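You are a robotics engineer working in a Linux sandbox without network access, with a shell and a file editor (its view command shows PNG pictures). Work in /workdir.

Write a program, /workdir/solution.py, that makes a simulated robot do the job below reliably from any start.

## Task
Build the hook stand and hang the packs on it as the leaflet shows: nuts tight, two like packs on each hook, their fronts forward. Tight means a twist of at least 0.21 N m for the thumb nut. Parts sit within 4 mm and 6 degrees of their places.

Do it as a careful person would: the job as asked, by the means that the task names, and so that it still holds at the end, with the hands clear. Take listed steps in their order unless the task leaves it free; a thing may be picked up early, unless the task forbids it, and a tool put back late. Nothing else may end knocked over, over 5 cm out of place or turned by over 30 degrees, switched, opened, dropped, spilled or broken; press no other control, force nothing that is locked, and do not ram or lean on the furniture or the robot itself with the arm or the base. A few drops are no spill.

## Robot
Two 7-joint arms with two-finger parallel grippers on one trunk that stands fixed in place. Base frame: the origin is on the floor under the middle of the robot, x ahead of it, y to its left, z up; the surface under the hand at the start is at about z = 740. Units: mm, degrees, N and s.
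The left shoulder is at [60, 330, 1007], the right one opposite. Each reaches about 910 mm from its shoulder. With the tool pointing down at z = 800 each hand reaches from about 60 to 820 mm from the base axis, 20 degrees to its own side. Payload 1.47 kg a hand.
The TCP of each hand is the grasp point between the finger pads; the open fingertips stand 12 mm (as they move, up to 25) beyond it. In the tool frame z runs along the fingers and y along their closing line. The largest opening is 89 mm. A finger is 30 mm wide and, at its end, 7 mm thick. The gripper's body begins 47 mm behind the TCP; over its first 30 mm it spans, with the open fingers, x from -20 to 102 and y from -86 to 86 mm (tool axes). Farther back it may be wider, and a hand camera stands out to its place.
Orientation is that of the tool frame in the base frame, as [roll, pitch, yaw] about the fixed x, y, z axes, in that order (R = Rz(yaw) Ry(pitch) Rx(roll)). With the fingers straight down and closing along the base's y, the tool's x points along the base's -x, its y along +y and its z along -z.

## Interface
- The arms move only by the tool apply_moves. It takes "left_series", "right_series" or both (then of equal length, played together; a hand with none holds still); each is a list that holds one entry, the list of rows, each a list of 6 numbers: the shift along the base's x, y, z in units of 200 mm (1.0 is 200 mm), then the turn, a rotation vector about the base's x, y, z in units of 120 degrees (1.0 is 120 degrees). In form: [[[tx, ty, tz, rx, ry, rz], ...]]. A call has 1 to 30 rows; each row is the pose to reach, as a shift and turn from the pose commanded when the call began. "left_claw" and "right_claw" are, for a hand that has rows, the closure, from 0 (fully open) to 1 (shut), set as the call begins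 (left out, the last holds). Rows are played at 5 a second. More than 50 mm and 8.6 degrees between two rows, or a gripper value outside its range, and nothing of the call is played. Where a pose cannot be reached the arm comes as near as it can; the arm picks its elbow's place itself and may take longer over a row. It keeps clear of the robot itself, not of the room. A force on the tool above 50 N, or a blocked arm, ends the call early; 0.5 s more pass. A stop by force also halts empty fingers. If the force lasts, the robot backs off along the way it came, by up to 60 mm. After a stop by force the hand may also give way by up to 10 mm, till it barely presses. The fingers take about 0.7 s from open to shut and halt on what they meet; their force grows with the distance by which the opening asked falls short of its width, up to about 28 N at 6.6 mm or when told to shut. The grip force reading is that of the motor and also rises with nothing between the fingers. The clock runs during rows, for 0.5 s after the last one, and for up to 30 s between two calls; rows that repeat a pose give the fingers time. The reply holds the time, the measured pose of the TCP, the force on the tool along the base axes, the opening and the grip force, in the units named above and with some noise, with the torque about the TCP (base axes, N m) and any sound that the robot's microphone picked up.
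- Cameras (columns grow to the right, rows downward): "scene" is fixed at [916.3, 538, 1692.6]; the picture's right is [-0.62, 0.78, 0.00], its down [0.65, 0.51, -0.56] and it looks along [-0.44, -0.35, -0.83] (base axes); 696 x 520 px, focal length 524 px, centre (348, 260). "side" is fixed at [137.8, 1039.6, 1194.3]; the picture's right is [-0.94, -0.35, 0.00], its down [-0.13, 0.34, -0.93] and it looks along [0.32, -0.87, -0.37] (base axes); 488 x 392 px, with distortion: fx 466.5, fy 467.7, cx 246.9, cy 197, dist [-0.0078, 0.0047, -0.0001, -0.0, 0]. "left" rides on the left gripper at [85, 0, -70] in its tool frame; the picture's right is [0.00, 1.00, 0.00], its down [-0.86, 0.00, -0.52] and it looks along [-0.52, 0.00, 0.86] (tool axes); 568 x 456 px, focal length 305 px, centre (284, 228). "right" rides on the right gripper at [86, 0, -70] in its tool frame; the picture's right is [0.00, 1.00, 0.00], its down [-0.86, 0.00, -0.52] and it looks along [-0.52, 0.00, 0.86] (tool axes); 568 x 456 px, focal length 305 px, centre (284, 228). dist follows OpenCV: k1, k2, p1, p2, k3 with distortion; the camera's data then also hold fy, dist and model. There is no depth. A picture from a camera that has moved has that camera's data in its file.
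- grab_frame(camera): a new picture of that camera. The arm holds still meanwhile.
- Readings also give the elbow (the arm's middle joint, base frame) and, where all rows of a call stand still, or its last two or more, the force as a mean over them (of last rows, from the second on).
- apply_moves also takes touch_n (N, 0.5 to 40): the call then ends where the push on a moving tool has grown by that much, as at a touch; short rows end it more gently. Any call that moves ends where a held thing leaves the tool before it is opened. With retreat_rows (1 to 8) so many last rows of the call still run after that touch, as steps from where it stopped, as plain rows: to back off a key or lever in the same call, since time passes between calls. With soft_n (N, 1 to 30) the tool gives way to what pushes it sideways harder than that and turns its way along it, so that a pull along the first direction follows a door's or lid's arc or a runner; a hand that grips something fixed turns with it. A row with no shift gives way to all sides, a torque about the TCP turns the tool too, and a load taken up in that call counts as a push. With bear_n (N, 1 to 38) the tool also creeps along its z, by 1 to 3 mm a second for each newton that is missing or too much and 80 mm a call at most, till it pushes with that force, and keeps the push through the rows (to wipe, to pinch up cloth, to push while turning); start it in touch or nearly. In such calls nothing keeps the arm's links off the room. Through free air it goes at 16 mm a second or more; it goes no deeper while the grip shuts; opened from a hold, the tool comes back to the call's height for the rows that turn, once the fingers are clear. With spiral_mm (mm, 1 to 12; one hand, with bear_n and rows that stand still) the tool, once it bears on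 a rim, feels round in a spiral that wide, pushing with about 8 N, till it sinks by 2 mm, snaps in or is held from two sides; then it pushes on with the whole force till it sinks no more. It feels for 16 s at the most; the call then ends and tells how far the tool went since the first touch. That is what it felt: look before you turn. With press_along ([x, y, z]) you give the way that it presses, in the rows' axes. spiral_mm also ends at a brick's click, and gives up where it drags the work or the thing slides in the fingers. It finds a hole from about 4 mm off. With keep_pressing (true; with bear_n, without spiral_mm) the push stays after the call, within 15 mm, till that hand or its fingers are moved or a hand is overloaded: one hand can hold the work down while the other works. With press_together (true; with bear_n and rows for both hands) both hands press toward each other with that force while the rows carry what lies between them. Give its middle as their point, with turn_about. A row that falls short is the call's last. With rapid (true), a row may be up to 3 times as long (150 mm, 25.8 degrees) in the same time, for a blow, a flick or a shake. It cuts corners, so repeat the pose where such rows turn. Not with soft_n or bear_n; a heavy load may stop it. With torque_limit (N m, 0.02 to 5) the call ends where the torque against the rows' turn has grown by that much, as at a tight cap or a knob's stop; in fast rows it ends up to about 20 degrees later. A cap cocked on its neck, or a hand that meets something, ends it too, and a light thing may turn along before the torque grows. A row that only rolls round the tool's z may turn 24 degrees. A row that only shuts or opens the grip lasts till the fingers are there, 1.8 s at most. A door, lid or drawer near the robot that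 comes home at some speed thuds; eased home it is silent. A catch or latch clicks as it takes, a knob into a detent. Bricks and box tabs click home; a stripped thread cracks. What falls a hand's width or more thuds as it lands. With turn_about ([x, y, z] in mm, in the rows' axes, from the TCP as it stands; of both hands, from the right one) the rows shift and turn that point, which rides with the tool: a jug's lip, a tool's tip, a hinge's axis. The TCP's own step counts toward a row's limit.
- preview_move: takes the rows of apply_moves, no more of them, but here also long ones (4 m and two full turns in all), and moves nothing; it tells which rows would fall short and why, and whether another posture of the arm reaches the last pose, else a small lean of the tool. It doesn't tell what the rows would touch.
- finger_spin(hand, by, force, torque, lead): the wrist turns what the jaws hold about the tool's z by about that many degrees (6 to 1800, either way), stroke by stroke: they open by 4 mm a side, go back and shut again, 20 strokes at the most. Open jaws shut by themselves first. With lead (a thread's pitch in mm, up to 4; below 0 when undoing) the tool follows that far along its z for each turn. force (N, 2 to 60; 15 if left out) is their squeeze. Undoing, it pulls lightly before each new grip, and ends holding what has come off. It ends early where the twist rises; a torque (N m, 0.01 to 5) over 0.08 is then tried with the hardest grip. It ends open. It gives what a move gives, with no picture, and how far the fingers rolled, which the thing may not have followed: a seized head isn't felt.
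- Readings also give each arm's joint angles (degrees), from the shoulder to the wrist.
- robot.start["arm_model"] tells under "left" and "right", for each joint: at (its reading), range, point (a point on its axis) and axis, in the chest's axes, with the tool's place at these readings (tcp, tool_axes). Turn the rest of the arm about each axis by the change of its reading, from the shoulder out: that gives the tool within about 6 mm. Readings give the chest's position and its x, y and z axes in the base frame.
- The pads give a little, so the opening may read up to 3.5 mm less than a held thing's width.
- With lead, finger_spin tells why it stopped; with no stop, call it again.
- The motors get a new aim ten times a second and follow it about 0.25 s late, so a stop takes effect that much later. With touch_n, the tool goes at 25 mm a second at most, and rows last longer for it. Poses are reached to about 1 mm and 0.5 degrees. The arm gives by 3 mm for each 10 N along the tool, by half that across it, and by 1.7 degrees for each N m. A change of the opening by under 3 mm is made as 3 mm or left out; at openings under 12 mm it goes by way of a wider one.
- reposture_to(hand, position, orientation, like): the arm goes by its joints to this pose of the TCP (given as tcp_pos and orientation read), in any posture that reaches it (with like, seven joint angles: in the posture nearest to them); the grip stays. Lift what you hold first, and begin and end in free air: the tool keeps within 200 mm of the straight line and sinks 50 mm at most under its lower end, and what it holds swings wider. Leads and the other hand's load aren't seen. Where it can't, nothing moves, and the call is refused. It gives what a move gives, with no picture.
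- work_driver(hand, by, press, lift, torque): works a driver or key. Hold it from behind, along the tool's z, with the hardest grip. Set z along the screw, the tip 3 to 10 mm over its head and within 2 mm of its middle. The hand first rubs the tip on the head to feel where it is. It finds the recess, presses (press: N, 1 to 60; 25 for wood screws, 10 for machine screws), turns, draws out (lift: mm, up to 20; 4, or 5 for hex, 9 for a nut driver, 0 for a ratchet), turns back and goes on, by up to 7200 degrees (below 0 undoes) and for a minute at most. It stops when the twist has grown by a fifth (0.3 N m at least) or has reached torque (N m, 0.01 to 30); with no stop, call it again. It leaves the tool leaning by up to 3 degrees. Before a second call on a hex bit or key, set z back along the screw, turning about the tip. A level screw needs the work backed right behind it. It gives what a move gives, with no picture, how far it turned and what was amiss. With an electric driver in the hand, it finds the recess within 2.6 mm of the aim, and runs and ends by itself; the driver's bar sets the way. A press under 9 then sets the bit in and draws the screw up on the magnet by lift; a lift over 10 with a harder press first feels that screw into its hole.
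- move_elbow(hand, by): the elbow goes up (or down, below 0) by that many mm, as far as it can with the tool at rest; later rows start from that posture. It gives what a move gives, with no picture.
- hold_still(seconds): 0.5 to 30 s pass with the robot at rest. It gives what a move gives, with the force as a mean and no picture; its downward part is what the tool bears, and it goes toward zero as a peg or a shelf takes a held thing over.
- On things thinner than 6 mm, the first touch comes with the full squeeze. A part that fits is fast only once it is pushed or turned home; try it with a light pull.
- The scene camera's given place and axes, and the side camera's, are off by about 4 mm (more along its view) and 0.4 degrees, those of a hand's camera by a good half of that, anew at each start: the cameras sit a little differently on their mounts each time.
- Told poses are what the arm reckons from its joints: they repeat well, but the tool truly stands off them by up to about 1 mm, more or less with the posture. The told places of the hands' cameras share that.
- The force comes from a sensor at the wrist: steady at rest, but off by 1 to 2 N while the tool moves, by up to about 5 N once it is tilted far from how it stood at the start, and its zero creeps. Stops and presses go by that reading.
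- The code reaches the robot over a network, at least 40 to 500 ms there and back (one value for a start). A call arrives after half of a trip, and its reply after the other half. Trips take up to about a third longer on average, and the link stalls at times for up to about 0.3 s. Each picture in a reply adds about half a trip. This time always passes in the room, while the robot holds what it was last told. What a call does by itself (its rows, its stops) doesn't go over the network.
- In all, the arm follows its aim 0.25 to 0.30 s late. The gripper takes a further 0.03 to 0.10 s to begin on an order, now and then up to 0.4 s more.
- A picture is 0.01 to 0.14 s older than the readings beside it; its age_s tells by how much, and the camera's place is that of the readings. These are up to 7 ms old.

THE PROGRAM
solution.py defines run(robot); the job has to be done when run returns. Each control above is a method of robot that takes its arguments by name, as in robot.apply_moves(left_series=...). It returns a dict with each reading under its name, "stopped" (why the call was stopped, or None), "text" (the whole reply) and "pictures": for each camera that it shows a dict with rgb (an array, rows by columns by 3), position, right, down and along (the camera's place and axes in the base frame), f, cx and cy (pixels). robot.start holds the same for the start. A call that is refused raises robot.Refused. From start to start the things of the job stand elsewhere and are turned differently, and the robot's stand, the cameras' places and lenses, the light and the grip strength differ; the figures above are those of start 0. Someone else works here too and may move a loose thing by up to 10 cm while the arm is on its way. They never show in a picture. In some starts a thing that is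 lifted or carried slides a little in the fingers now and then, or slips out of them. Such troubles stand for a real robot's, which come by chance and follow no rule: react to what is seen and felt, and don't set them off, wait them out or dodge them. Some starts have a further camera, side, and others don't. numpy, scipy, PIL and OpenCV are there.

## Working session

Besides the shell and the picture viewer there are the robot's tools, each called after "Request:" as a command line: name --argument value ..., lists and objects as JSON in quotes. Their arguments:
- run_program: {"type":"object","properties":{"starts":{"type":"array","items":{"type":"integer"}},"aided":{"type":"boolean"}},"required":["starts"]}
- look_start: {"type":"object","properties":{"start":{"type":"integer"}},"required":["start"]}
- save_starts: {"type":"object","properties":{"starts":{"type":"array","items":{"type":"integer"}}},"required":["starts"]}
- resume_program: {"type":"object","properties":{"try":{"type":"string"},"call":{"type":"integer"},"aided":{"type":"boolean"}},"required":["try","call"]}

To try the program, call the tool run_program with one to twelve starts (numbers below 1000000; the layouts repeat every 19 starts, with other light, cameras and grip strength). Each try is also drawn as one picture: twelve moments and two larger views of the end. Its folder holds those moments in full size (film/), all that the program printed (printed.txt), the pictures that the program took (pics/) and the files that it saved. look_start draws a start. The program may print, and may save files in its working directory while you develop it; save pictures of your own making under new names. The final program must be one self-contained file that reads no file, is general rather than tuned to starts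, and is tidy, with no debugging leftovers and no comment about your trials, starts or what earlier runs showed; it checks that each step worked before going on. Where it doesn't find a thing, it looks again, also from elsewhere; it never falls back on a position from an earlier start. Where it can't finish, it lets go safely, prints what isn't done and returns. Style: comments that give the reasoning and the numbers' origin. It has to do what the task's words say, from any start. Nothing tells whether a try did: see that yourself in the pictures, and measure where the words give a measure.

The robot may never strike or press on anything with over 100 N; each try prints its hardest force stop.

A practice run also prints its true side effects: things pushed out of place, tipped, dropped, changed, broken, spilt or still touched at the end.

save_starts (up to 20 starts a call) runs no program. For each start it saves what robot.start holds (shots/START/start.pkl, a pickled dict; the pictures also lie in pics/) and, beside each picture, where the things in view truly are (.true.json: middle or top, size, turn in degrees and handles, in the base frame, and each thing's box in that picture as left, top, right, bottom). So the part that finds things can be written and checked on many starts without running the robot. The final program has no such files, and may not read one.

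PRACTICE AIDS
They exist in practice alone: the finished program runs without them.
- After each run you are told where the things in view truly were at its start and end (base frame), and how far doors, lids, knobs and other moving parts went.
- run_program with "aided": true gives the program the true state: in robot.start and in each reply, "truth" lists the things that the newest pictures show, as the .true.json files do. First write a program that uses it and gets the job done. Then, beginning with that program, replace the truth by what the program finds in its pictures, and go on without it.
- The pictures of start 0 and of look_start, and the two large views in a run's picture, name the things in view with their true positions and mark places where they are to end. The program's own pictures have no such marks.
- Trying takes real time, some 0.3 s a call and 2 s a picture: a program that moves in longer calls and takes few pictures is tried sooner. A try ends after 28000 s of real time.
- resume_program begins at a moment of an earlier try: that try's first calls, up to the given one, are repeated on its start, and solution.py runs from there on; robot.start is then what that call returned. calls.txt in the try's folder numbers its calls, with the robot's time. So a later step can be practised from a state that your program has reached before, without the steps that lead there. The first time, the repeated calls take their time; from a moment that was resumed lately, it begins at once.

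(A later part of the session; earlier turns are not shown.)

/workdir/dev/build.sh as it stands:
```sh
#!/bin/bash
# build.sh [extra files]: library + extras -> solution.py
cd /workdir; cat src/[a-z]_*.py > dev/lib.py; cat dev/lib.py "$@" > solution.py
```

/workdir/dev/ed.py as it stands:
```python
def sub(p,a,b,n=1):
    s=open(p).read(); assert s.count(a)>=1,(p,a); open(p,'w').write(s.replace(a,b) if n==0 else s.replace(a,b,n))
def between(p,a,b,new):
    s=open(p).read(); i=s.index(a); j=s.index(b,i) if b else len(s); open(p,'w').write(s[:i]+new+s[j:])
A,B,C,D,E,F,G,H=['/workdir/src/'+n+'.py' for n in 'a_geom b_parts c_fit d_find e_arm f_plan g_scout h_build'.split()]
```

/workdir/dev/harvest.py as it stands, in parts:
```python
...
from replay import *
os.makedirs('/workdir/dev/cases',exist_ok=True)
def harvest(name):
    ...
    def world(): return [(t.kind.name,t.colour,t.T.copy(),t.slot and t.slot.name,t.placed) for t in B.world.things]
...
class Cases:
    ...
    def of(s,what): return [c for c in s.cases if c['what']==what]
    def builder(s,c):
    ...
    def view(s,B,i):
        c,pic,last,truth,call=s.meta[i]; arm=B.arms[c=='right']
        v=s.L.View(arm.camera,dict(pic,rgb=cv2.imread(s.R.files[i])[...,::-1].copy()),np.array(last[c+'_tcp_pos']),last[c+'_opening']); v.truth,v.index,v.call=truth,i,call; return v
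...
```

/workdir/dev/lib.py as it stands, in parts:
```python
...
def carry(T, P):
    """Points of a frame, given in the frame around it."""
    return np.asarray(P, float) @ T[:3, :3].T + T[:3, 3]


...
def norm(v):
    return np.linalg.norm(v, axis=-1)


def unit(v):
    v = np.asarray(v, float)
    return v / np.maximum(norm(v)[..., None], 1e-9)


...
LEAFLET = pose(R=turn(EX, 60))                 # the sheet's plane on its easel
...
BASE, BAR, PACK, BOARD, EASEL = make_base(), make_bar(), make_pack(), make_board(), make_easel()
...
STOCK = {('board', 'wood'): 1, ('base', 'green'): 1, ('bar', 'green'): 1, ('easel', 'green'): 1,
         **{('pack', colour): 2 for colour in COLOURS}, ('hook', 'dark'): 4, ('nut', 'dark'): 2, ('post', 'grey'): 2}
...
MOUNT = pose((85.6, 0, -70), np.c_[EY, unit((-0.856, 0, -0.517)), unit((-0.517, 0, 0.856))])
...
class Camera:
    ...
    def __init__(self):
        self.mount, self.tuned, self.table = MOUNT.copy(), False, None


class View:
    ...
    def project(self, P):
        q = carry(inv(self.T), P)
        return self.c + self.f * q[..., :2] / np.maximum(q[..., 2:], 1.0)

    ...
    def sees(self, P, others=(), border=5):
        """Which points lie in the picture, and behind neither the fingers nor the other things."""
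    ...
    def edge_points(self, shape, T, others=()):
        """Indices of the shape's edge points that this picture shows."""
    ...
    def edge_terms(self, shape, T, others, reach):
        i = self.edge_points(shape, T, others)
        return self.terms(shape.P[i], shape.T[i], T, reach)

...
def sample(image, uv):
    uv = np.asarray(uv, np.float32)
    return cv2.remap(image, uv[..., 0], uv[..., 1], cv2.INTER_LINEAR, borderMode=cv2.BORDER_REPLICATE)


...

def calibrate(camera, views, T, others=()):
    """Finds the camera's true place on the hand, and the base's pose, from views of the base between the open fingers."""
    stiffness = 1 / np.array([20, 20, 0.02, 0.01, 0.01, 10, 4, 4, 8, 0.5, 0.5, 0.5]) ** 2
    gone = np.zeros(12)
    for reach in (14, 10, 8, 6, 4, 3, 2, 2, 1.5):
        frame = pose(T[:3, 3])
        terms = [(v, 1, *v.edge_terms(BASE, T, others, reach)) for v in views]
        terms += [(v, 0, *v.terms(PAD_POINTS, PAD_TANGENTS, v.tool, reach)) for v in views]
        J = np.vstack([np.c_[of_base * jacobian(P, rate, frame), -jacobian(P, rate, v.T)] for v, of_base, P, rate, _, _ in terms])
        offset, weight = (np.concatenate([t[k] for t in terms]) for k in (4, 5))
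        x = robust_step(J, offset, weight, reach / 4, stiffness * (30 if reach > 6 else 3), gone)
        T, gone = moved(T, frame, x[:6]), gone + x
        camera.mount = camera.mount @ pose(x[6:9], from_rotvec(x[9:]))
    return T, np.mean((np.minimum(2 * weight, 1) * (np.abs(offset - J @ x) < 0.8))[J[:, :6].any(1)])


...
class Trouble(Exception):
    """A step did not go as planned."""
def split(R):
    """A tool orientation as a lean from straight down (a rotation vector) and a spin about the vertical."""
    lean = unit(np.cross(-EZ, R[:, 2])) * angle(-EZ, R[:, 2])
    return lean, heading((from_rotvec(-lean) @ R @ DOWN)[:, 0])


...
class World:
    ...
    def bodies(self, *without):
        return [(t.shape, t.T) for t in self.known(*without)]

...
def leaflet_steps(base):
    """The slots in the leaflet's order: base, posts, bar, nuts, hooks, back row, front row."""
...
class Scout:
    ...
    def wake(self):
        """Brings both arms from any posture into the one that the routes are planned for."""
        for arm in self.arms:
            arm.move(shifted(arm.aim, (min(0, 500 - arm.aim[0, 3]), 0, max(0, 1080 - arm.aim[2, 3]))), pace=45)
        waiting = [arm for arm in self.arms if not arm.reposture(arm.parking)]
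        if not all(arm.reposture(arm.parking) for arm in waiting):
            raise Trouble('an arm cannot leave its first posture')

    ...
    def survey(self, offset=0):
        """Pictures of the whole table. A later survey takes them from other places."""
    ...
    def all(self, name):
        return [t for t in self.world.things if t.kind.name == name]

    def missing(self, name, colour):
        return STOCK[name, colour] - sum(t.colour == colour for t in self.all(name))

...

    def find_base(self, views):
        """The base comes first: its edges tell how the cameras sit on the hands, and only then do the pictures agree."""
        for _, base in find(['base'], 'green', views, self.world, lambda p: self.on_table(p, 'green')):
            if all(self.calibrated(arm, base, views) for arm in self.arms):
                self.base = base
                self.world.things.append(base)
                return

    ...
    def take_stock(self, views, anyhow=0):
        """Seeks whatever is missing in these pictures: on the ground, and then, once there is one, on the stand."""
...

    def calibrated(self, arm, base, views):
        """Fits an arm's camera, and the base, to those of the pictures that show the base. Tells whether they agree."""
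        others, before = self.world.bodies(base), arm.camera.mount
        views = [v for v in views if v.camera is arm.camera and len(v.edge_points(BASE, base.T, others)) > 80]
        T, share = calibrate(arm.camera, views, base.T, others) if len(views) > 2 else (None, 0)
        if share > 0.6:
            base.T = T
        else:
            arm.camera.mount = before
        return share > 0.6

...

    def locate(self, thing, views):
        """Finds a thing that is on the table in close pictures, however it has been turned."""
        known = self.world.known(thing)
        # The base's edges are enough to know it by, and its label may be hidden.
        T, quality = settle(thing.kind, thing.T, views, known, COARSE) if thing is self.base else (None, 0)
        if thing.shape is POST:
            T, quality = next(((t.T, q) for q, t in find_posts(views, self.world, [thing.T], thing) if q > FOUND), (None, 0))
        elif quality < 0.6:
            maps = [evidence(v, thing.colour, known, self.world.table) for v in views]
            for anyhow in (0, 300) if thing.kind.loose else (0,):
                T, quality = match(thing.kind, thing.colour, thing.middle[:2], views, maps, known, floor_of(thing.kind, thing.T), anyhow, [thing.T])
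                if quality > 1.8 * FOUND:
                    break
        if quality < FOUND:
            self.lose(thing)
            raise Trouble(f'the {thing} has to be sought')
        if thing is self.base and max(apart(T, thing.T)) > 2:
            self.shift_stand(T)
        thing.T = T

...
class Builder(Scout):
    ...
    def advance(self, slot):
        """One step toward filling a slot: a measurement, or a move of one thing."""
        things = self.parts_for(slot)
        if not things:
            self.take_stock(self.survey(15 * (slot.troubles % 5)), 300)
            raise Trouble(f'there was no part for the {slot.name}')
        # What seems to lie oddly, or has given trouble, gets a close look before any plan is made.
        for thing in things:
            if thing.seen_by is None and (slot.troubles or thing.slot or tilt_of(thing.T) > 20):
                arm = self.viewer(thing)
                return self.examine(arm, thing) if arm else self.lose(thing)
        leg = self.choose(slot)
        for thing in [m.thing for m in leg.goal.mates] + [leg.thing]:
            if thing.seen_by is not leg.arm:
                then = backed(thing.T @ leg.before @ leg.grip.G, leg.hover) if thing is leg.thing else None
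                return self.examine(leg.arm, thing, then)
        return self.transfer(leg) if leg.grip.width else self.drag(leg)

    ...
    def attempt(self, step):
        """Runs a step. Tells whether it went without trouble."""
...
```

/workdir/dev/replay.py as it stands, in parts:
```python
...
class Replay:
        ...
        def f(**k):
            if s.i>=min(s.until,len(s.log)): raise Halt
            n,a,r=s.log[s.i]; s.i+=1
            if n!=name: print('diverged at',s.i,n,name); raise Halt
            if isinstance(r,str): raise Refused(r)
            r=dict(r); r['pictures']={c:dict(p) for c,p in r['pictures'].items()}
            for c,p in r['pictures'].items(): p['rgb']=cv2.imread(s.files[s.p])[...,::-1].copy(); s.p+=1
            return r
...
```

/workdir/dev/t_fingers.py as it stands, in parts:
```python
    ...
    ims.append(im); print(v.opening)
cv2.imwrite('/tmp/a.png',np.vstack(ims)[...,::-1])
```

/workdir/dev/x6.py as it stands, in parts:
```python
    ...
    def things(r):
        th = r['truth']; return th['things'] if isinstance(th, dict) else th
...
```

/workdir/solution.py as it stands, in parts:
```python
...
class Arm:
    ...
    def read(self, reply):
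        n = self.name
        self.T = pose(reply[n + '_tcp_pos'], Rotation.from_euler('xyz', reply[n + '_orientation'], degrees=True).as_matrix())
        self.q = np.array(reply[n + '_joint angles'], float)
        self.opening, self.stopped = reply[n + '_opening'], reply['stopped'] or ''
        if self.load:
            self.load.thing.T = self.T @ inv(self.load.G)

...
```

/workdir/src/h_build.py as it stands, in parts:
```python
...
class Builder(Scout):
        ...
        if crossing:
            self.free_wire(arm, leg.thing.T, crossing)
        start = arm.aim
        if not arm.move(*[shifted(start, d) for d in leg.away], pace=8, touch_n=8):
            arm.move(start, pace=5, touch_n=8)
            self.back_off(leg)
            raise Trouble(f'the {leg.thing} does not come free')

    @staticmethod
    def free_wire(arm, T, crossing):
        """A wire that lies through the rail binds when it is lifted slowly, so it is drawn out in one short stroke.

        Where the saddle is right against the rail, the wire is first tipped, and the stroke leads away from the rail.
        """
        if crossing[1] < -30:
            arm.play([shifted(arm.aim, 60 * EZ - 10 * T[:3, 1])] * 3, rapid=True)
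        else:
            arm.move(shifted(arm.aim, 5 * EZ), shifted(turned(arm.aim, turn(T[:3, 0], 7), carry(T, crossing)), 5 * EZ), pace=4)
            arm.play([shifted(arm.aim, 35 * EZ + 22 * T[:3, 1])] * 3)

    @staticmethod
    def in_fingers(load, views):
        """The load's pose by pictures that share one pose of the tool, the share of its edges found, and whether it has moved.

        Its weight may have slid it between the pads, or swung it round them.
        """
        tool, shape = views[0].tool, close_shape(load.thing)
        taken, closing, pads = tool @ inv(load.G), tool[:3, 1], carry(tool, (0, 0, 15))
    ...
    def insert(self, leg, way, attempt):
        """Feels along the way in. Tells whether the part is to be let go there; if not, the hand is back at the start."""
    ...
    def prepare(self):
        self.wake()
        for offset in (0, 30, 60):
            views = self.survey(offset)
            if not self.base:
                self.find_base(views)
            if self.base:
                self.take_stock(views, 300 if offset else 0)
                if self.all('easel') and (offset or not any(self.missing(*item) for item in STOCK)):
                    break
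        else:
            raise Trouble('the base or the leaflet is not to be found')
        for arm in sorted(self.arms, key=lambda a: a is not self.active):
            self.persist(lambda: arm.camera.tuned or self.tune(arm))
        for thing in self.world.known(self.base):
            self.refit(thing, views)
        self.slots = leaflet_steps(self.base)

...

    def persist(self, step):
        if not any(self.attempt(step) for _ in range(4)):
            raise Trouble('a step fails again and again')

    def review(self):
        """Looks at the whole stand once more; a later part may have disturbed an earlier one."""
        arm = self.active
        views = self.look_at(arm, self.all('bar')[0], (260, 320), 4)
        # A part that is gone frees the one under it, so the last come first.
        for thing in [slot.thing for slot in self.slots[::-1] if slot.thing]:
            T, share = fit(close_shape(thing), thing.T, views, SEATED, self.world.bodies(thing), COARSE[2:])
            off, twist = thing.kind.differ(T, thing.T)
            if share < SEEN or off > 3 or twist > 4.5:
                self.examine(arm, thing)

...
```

```bash
cd /workdir && python - <<'EOF'
import sys; sys.path.insert(0,'dev')
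from ed import *
between(G,'    def calibrated(self','    def locate(','')
sub(G,'''    def find_base(self, views):''','''    @staticmethod
    def calibrated(arm, base, views):
        """Fits an arm's camera, and the base, to those of the pictures that show the base. Tells whether they agree."""
        views = [v for v in views if v.camera is arm.camera and len(v.edge_points(BASE, base.T)) > 80]
        T, share = calibrate(arm.camera, views, base.T) if len(views) > 2 else (None, 0)
        if share > 0.55:
            base.T = T
        else:
            arm.camera.mount = MOUNT
        return share > 0.55

    def find_base(self, views):''')
sub(C,'def calibrate(camera, views, T, others=()):','def calibrate(camera, views, T):')
sub(C,'v.edge_terms(BASE, T, others, reach)) for v in views]','v.edge_terms(BASE, T, (), reach)) for v in views]')
sub(C,'self.mount, self.tuned, self.table = MOUNT.copy(), False, None','self.mount, self.table = MOUNT, None')
between(H,'''        for arm in sorted(self.arms, key=lambda a: a is not self.active):
            self.persist''','''        self.slots = leaflet_steps''','')
between(H,'    def persist(','    def review(','')
EOF
grep -n "tuned\|persist\|refit\|earlier" src/*.py; sed -n '/def prepare/,/def advance/p' src/h_build.py; bash dev/build.sh; python dev/t_stock.py 022_start107 022_start100 022_start103 2>&1 | tail; sed -n 1,30p dev/mock.py
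```

```text
src/f_plan.py:74:    def lookout(self, arm, thing, distances, earlier, then=None):
src/f_plan.py:75:        """A pose from which the camera sees the thing well, and from another side than in the earlier views."""
src/f_plan.py:86:            alike = sum(0.4 * max(40 - angle(along, point - v.origin), 0) for v in earlier)
src/g_scout.py:82:    def look_at(self, arm, thing, distances=CLOSE, count=2, then=None, earlier=()):
src/g_scout.py:83:        views = list(earlier)
src/g_scout.py:204:            views = self.look_at(arm, thing, distances, 3, earlier=views)
src/g_scout.py:261:            views = self.look_at(arm, thing, distances, earlier=views)
src/h_build.py:326:        """Looks at the whole stand once more; a later part may have disturbed an earlier one."""
    def prepare(self):
        self.wake()
        for offset in (0, 30, 60):
            views = self.survey(offset)
            if not self.base:
                self.find_base(views)
            if self.base:
                self.take_stock(views, 300 if offset else 0)
                if self.all('easel') and (offset or not any(self.missing(*item) for item in STOCK)):
                    break
        else:
            raise Trouble('the base or the leaflet is not to be found')
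        self.slots = leaflet_steps(self.base)

    def advance(self, slot):
022_start107 missing [] err [('hook', np.float64(3.6))] low [(np.float64(0.35), 'post'), (np.float64(0.36), 'hook'), (np.float64(0.4), 'bar')] rej [] posts [np.float64(0.42), np.float64(0.35)] nuts [(564, 403, 749, 0), (635, 395, 749, 0)] 55s
022_start100 missing [] err [] low [(np.float64(0.39), 'post'), (np.float64(0.42), 'post'), (np.float64(0.5), 'bar')] rej [] posts [np.float64(0.42), np.float64(0.39)] nuts [(631, 90, 749, 0), (580, 230, 757, 0)] 46s
022_start103 missing [] err [('base', np.float64(3.5)), ('hook', np.float64(4.0))] low [(np.float64(0.39), 'hook'), (np.float64(0.4), 'bar'), (np.float64(0.4), 'easel')] rej [] posts [np.float64(0.41), np.float64(0.4)] nuts [(619, 348, 749, 0), (561, 392, 749, 0)] 53s
"""offline stand-in for the robot: flat-shaded pictures, no real physics. usage: mock.py layout [slip prob] [seed]"""
import os; os.environ['OMP_NUM_THREADS']=os.environ['OPENBLAS_NUM_THREADS']='1'
import sys,pickle,time; sys.path.insert(0,'/workdir/dev')
from lib import *
import lib
cv2.setNumThreads(1)
TAB=np.array([120,112,95.])
def hue(h,d,b=0): return TAB*np.exp(np.array([d*np.cos(np.radians(h)),0,d*np.sin(np.radians(h))])+b)
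COL={k:hue(v[0],.65,-.25) for k,v in HUES.items()}
COL.update(wood=TAB*np.exp([.2,0,-.15])*.8,grey=TAB*np.exp([0,0,.15])*1.3,dark=np.array([25,25,27.]),white=TAB*np.exp([0,0,.12])*1.6)
def painted(t):
    n=t.kind.name; S=t.shape.solids
    if n=='base': return [(s,COL['white']*.85) for s in S]+[(Solid(BASE_LABEL,PLATE-.5,PLATE+.03),COL['green'])]+[(box(x-10.4,x+10.4,34.6,55.4,38,39.03),COL['white']*.45) for x in (-146,146)]
    if n=='easel': return [(S[0],COL['white']),(Solid(LEAFLET_LABEL,-.5,.3,LEAFLET),COL['green']),(Solid(rectangle(22,181,17,85.5),-.5,.1,LEAFLET),COL['white']*.7)]
    if n=='bar': return [(S[0],COL['green'])]+[(s,COL['white']) for s in S[1:]]
    if n=='hook': return [(s,COL['dark']) for s in S[:3]]+[(s,COL['white']*1.2) for s in S[3:]]
    if n=='pack': return [(s,COL[t.colour]) for s in S]+[(box(-25.9,25.9,10,10.95,0,70),COL['white']),(rod((0,-1.03,PACK_HOLE),(0,1.03,PACK_HOLE),6),TAB)]
    return [(s,COL[t.colour]) for s in S]
class Refused(Exception): pass
class Mock:
    Refused=Refused
    def __init__(s,layout,slip=0,seed=0):
        w=pickle.load(open(f'/workdir/dev/world{layout}.pkl','rb')); s.start=w['start']; s.rng=np.random.default_rng(seed); s.slip=slip
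        s.W=World(); s.W.things=[Thing(KINDS[n],c,T) for n,c,T in w['things']]; s.table=Solid(w['table'],700,740)
        s.paint={t:painted(t) for t in s.W.things}
        s.arms={n:Arm(s,n) for n in ('left','right')}; s.held={n:None for n in s.arms}; s.t=0; s.pics=0; s.calls=0; s.hits=0
        s.base=[t for t in s.W.things if t.shape is BASE][0]; s.slots=leaflet_steps(s.base); s.doom=None; s.moves=0
        s.uv=np.stack(np.meshgrid(np.arange(568.),np.arange(456.)),-1); s.d=np.concatenate([(s.uv-(283.5,227.5))/305,np.ones((456,568,1))],-1).astype(np.float32)
        s.noise=s.rng.normal(0,1.2,(456,568,3)).astype(np.float32)
    def reply(s,stopped=None):
```

```bash
cd /workdir && python - <<'EOF'
import sys; sys.path.insert(0,'dev')
from ed import *
between(H,'    def prepare(self):','    def advance(','''    def look_round(self, offset):
        views = self.survey(offset)
        if not self.base:
            self.find_base(views)
        if self.base:
            self.take_stock(views, 300 if offset else 0)

    def prepare(self):
        """Finds the things. After two surveys the work begins even if a part is missing; it is sought again when it is due."""
        self.wake()
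        for offset in (0, 30, 60):
            self.attempt(lambda: self.look_round(offset))
            if self.all('easel') and (offset or not any(self.missing(*item) for item in STOCK)):
                self.slots = leaflet_steps(self.base)
                return
        raise Trouble('the base or the leaflet is not to be found')

''')
sub(H,"self.take_stock(self.survey(15 * (slot.troubles % 5)), 300)","self.look_round(15 + 15 * (slot.troubles % 4))")
EOF
bash dev/build.sh; cat > dev/t_leaflet.py <<'EOF'
import sys,time; sys.path.insert(0,'/workdir/dev')
from harvest import *
import lib as L
from lib import *
ims={}
for name in sorted(f[:-4] for f in os.listdir('/workdir/dev/cases')):
    n=int(name.split('start')[1])
    C=Cases(name,L); c=C.of('choose')[0]; B=C.builder(c); E=B.all('easel')[0].T@LEAFLET
    vs=[C.view(B,i) for i in range(20)]
    g=np.stack(np.meshgrid(np.arange(0,210,.75),np.arange(125,5,-.75)),-1); P=carry(E,np.concatenate([g,0*g[...,:1]],-1))
    oth=B.world.bodies(B.all('easel')[0])
    v=max(vs,key=lambda v:v.sees(P[::10,::10].reshape(-1,3),oth).mean()**3*max(unit(v.origin-P[60,140])@E[:3,2],0)/norm(v.origin-P[60,140]))
    im=gam(sample(v.rgb,v.project(P))).copy(); cv2.putText(im,f'{n} ({n%19})',(3,14),0,.5,(255,0,0),2); ims[(n%19,n)]=im
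ims=[ims[k] for k in sorted(ims)]; ims+=[0*ims[0]]*(-len(ims)%6)
cv2.imwrite('/tmp/a.png',np.vstack([np.hstack(ims[i:i+6]) for i in range(0,len(ims),6)])[...,::-1])
EOF
python dev/t_leaflet.py
```

```text
(no output)
```

View /tmp/a.png

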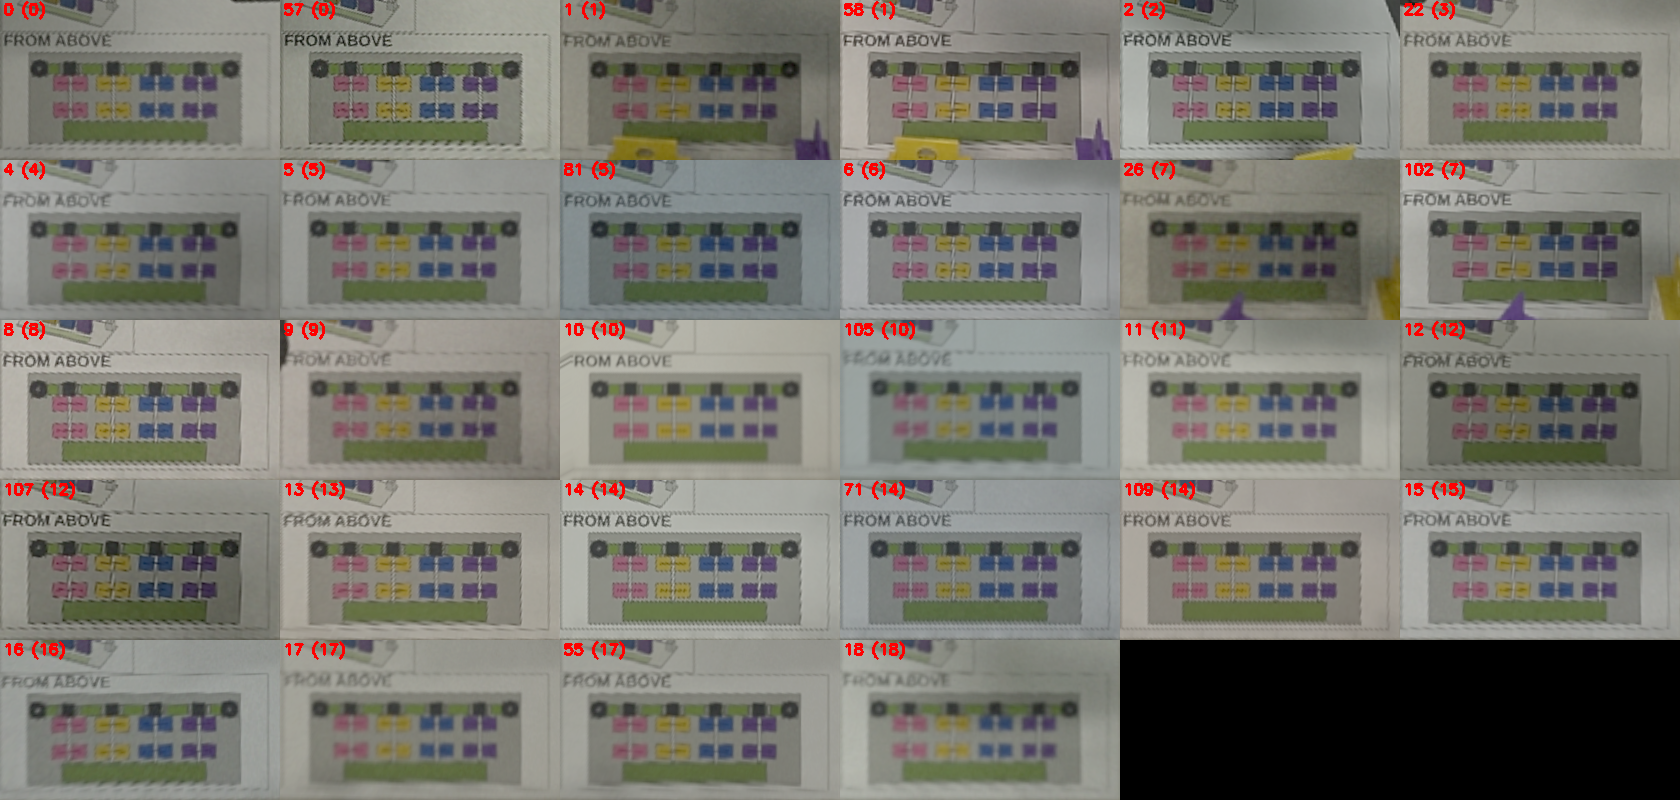

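```bash
cd /workdir && sed -n 30,140p dev/mock.py | grep -n "pad\|finger\|hand_shape\|tuned" ; timeout 560 python dev/mock.py 3 2>&1 | tail -12
```

```text
9:        items=[(s.table,TAB,np.eye(4))]+[(so,c,t.T) for t in s.W.things for so,c in s.paint[t]]+[(so,np.array([18,18,18.]),a.T) for so in hand_shape(a.opening)[1].solids]
52:            tip=fingertip(w)
97:    def finger_spin(s,hand,**k):
The front yellow pack sits 3.0 mm and 0.1 degrees off its place.
The front yellow pack sits 3.2 mm and 0.1 degrees off its place.
[1649s cpu 148] right yellow pack -> front yellow pack cost 5.5 tilts 1 1
The front yellow pack sits 2.6 mm and 0.2 degrees off its place.
[1679s cpu 154] right blue pack -> front blue pack cost 7.9 tilts 7 6
The front blue pack sits 2.8 mm and 0.3 degrees off its place.
[1762s cpu 162] right purple pack -> front purple pack cost 3.6 tilts 0 1
Setback: the purple pack does not go in.
[1882s cpu 173] right purple pack -> front purple pack cost 13.1 tilts 0 1
The front purple pack sits 2.5 mm and 0.1 degrees off its place.
The stand is built and all packs hang on it.
layout ['3'] sim 1939 pics 218 calls 736 cpu 177 hits 0 filled 17
```

```bash
cd /workdir && bash dev/build.sh dev/wrap.py && rm -rf /tmp/src024 && cp -r src /tmp/src024 && python -c "import ast;ast.parse(open('solution.py').read())" && df -h /workdir | tail -1 && cat dev/endtruth.py
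```

```text
/dev/vda        252G  6.3G   75G   8% /
"""errors of the parts at the end of aided tries, in the base's frame"""
import sys,pickle; sys.path.insert(0,'/workdir/dev')
from lib import *
np.set_printoptions(suppress=True,linewidth=200)
for name in sys.argv[1:]:
    d=pickle.load(open(f'/workdir/runs/{name}/rec.pkl','rb')); last={}
    trs=[r['truth'] for n,k,r in d['log'] if not isinstance(r,str) and r.get('truth')]
    tr=max(trs[-12:][::-1],key=len)
    g=lambda k:[t for t in tr if k in t['name']]
    b=g('base')[0]; B=flat_pose(*b['centre'][:2],740,b['yaw']); out=[]
    for t in g('pack'):
        p=carry(inv(B),t['centre'])-(0,45,0); row=int(p[1]<-43); i=np.argmin(abs(np.array(HOOK_X)-p[0]))
        if p[2]>80: out.append((row,i,f"({p[0]-HOOK_X[i]:.0f},{p[1]-ROWS[row]:.0f}|{wrap(t['yaw']-b['yaw']):.0f},{t['tilt']})"))
    print(name,' '.join(o[2] for o in sorted(out)),'hooks',[t['tilt'] for t in g('saddle')])
```

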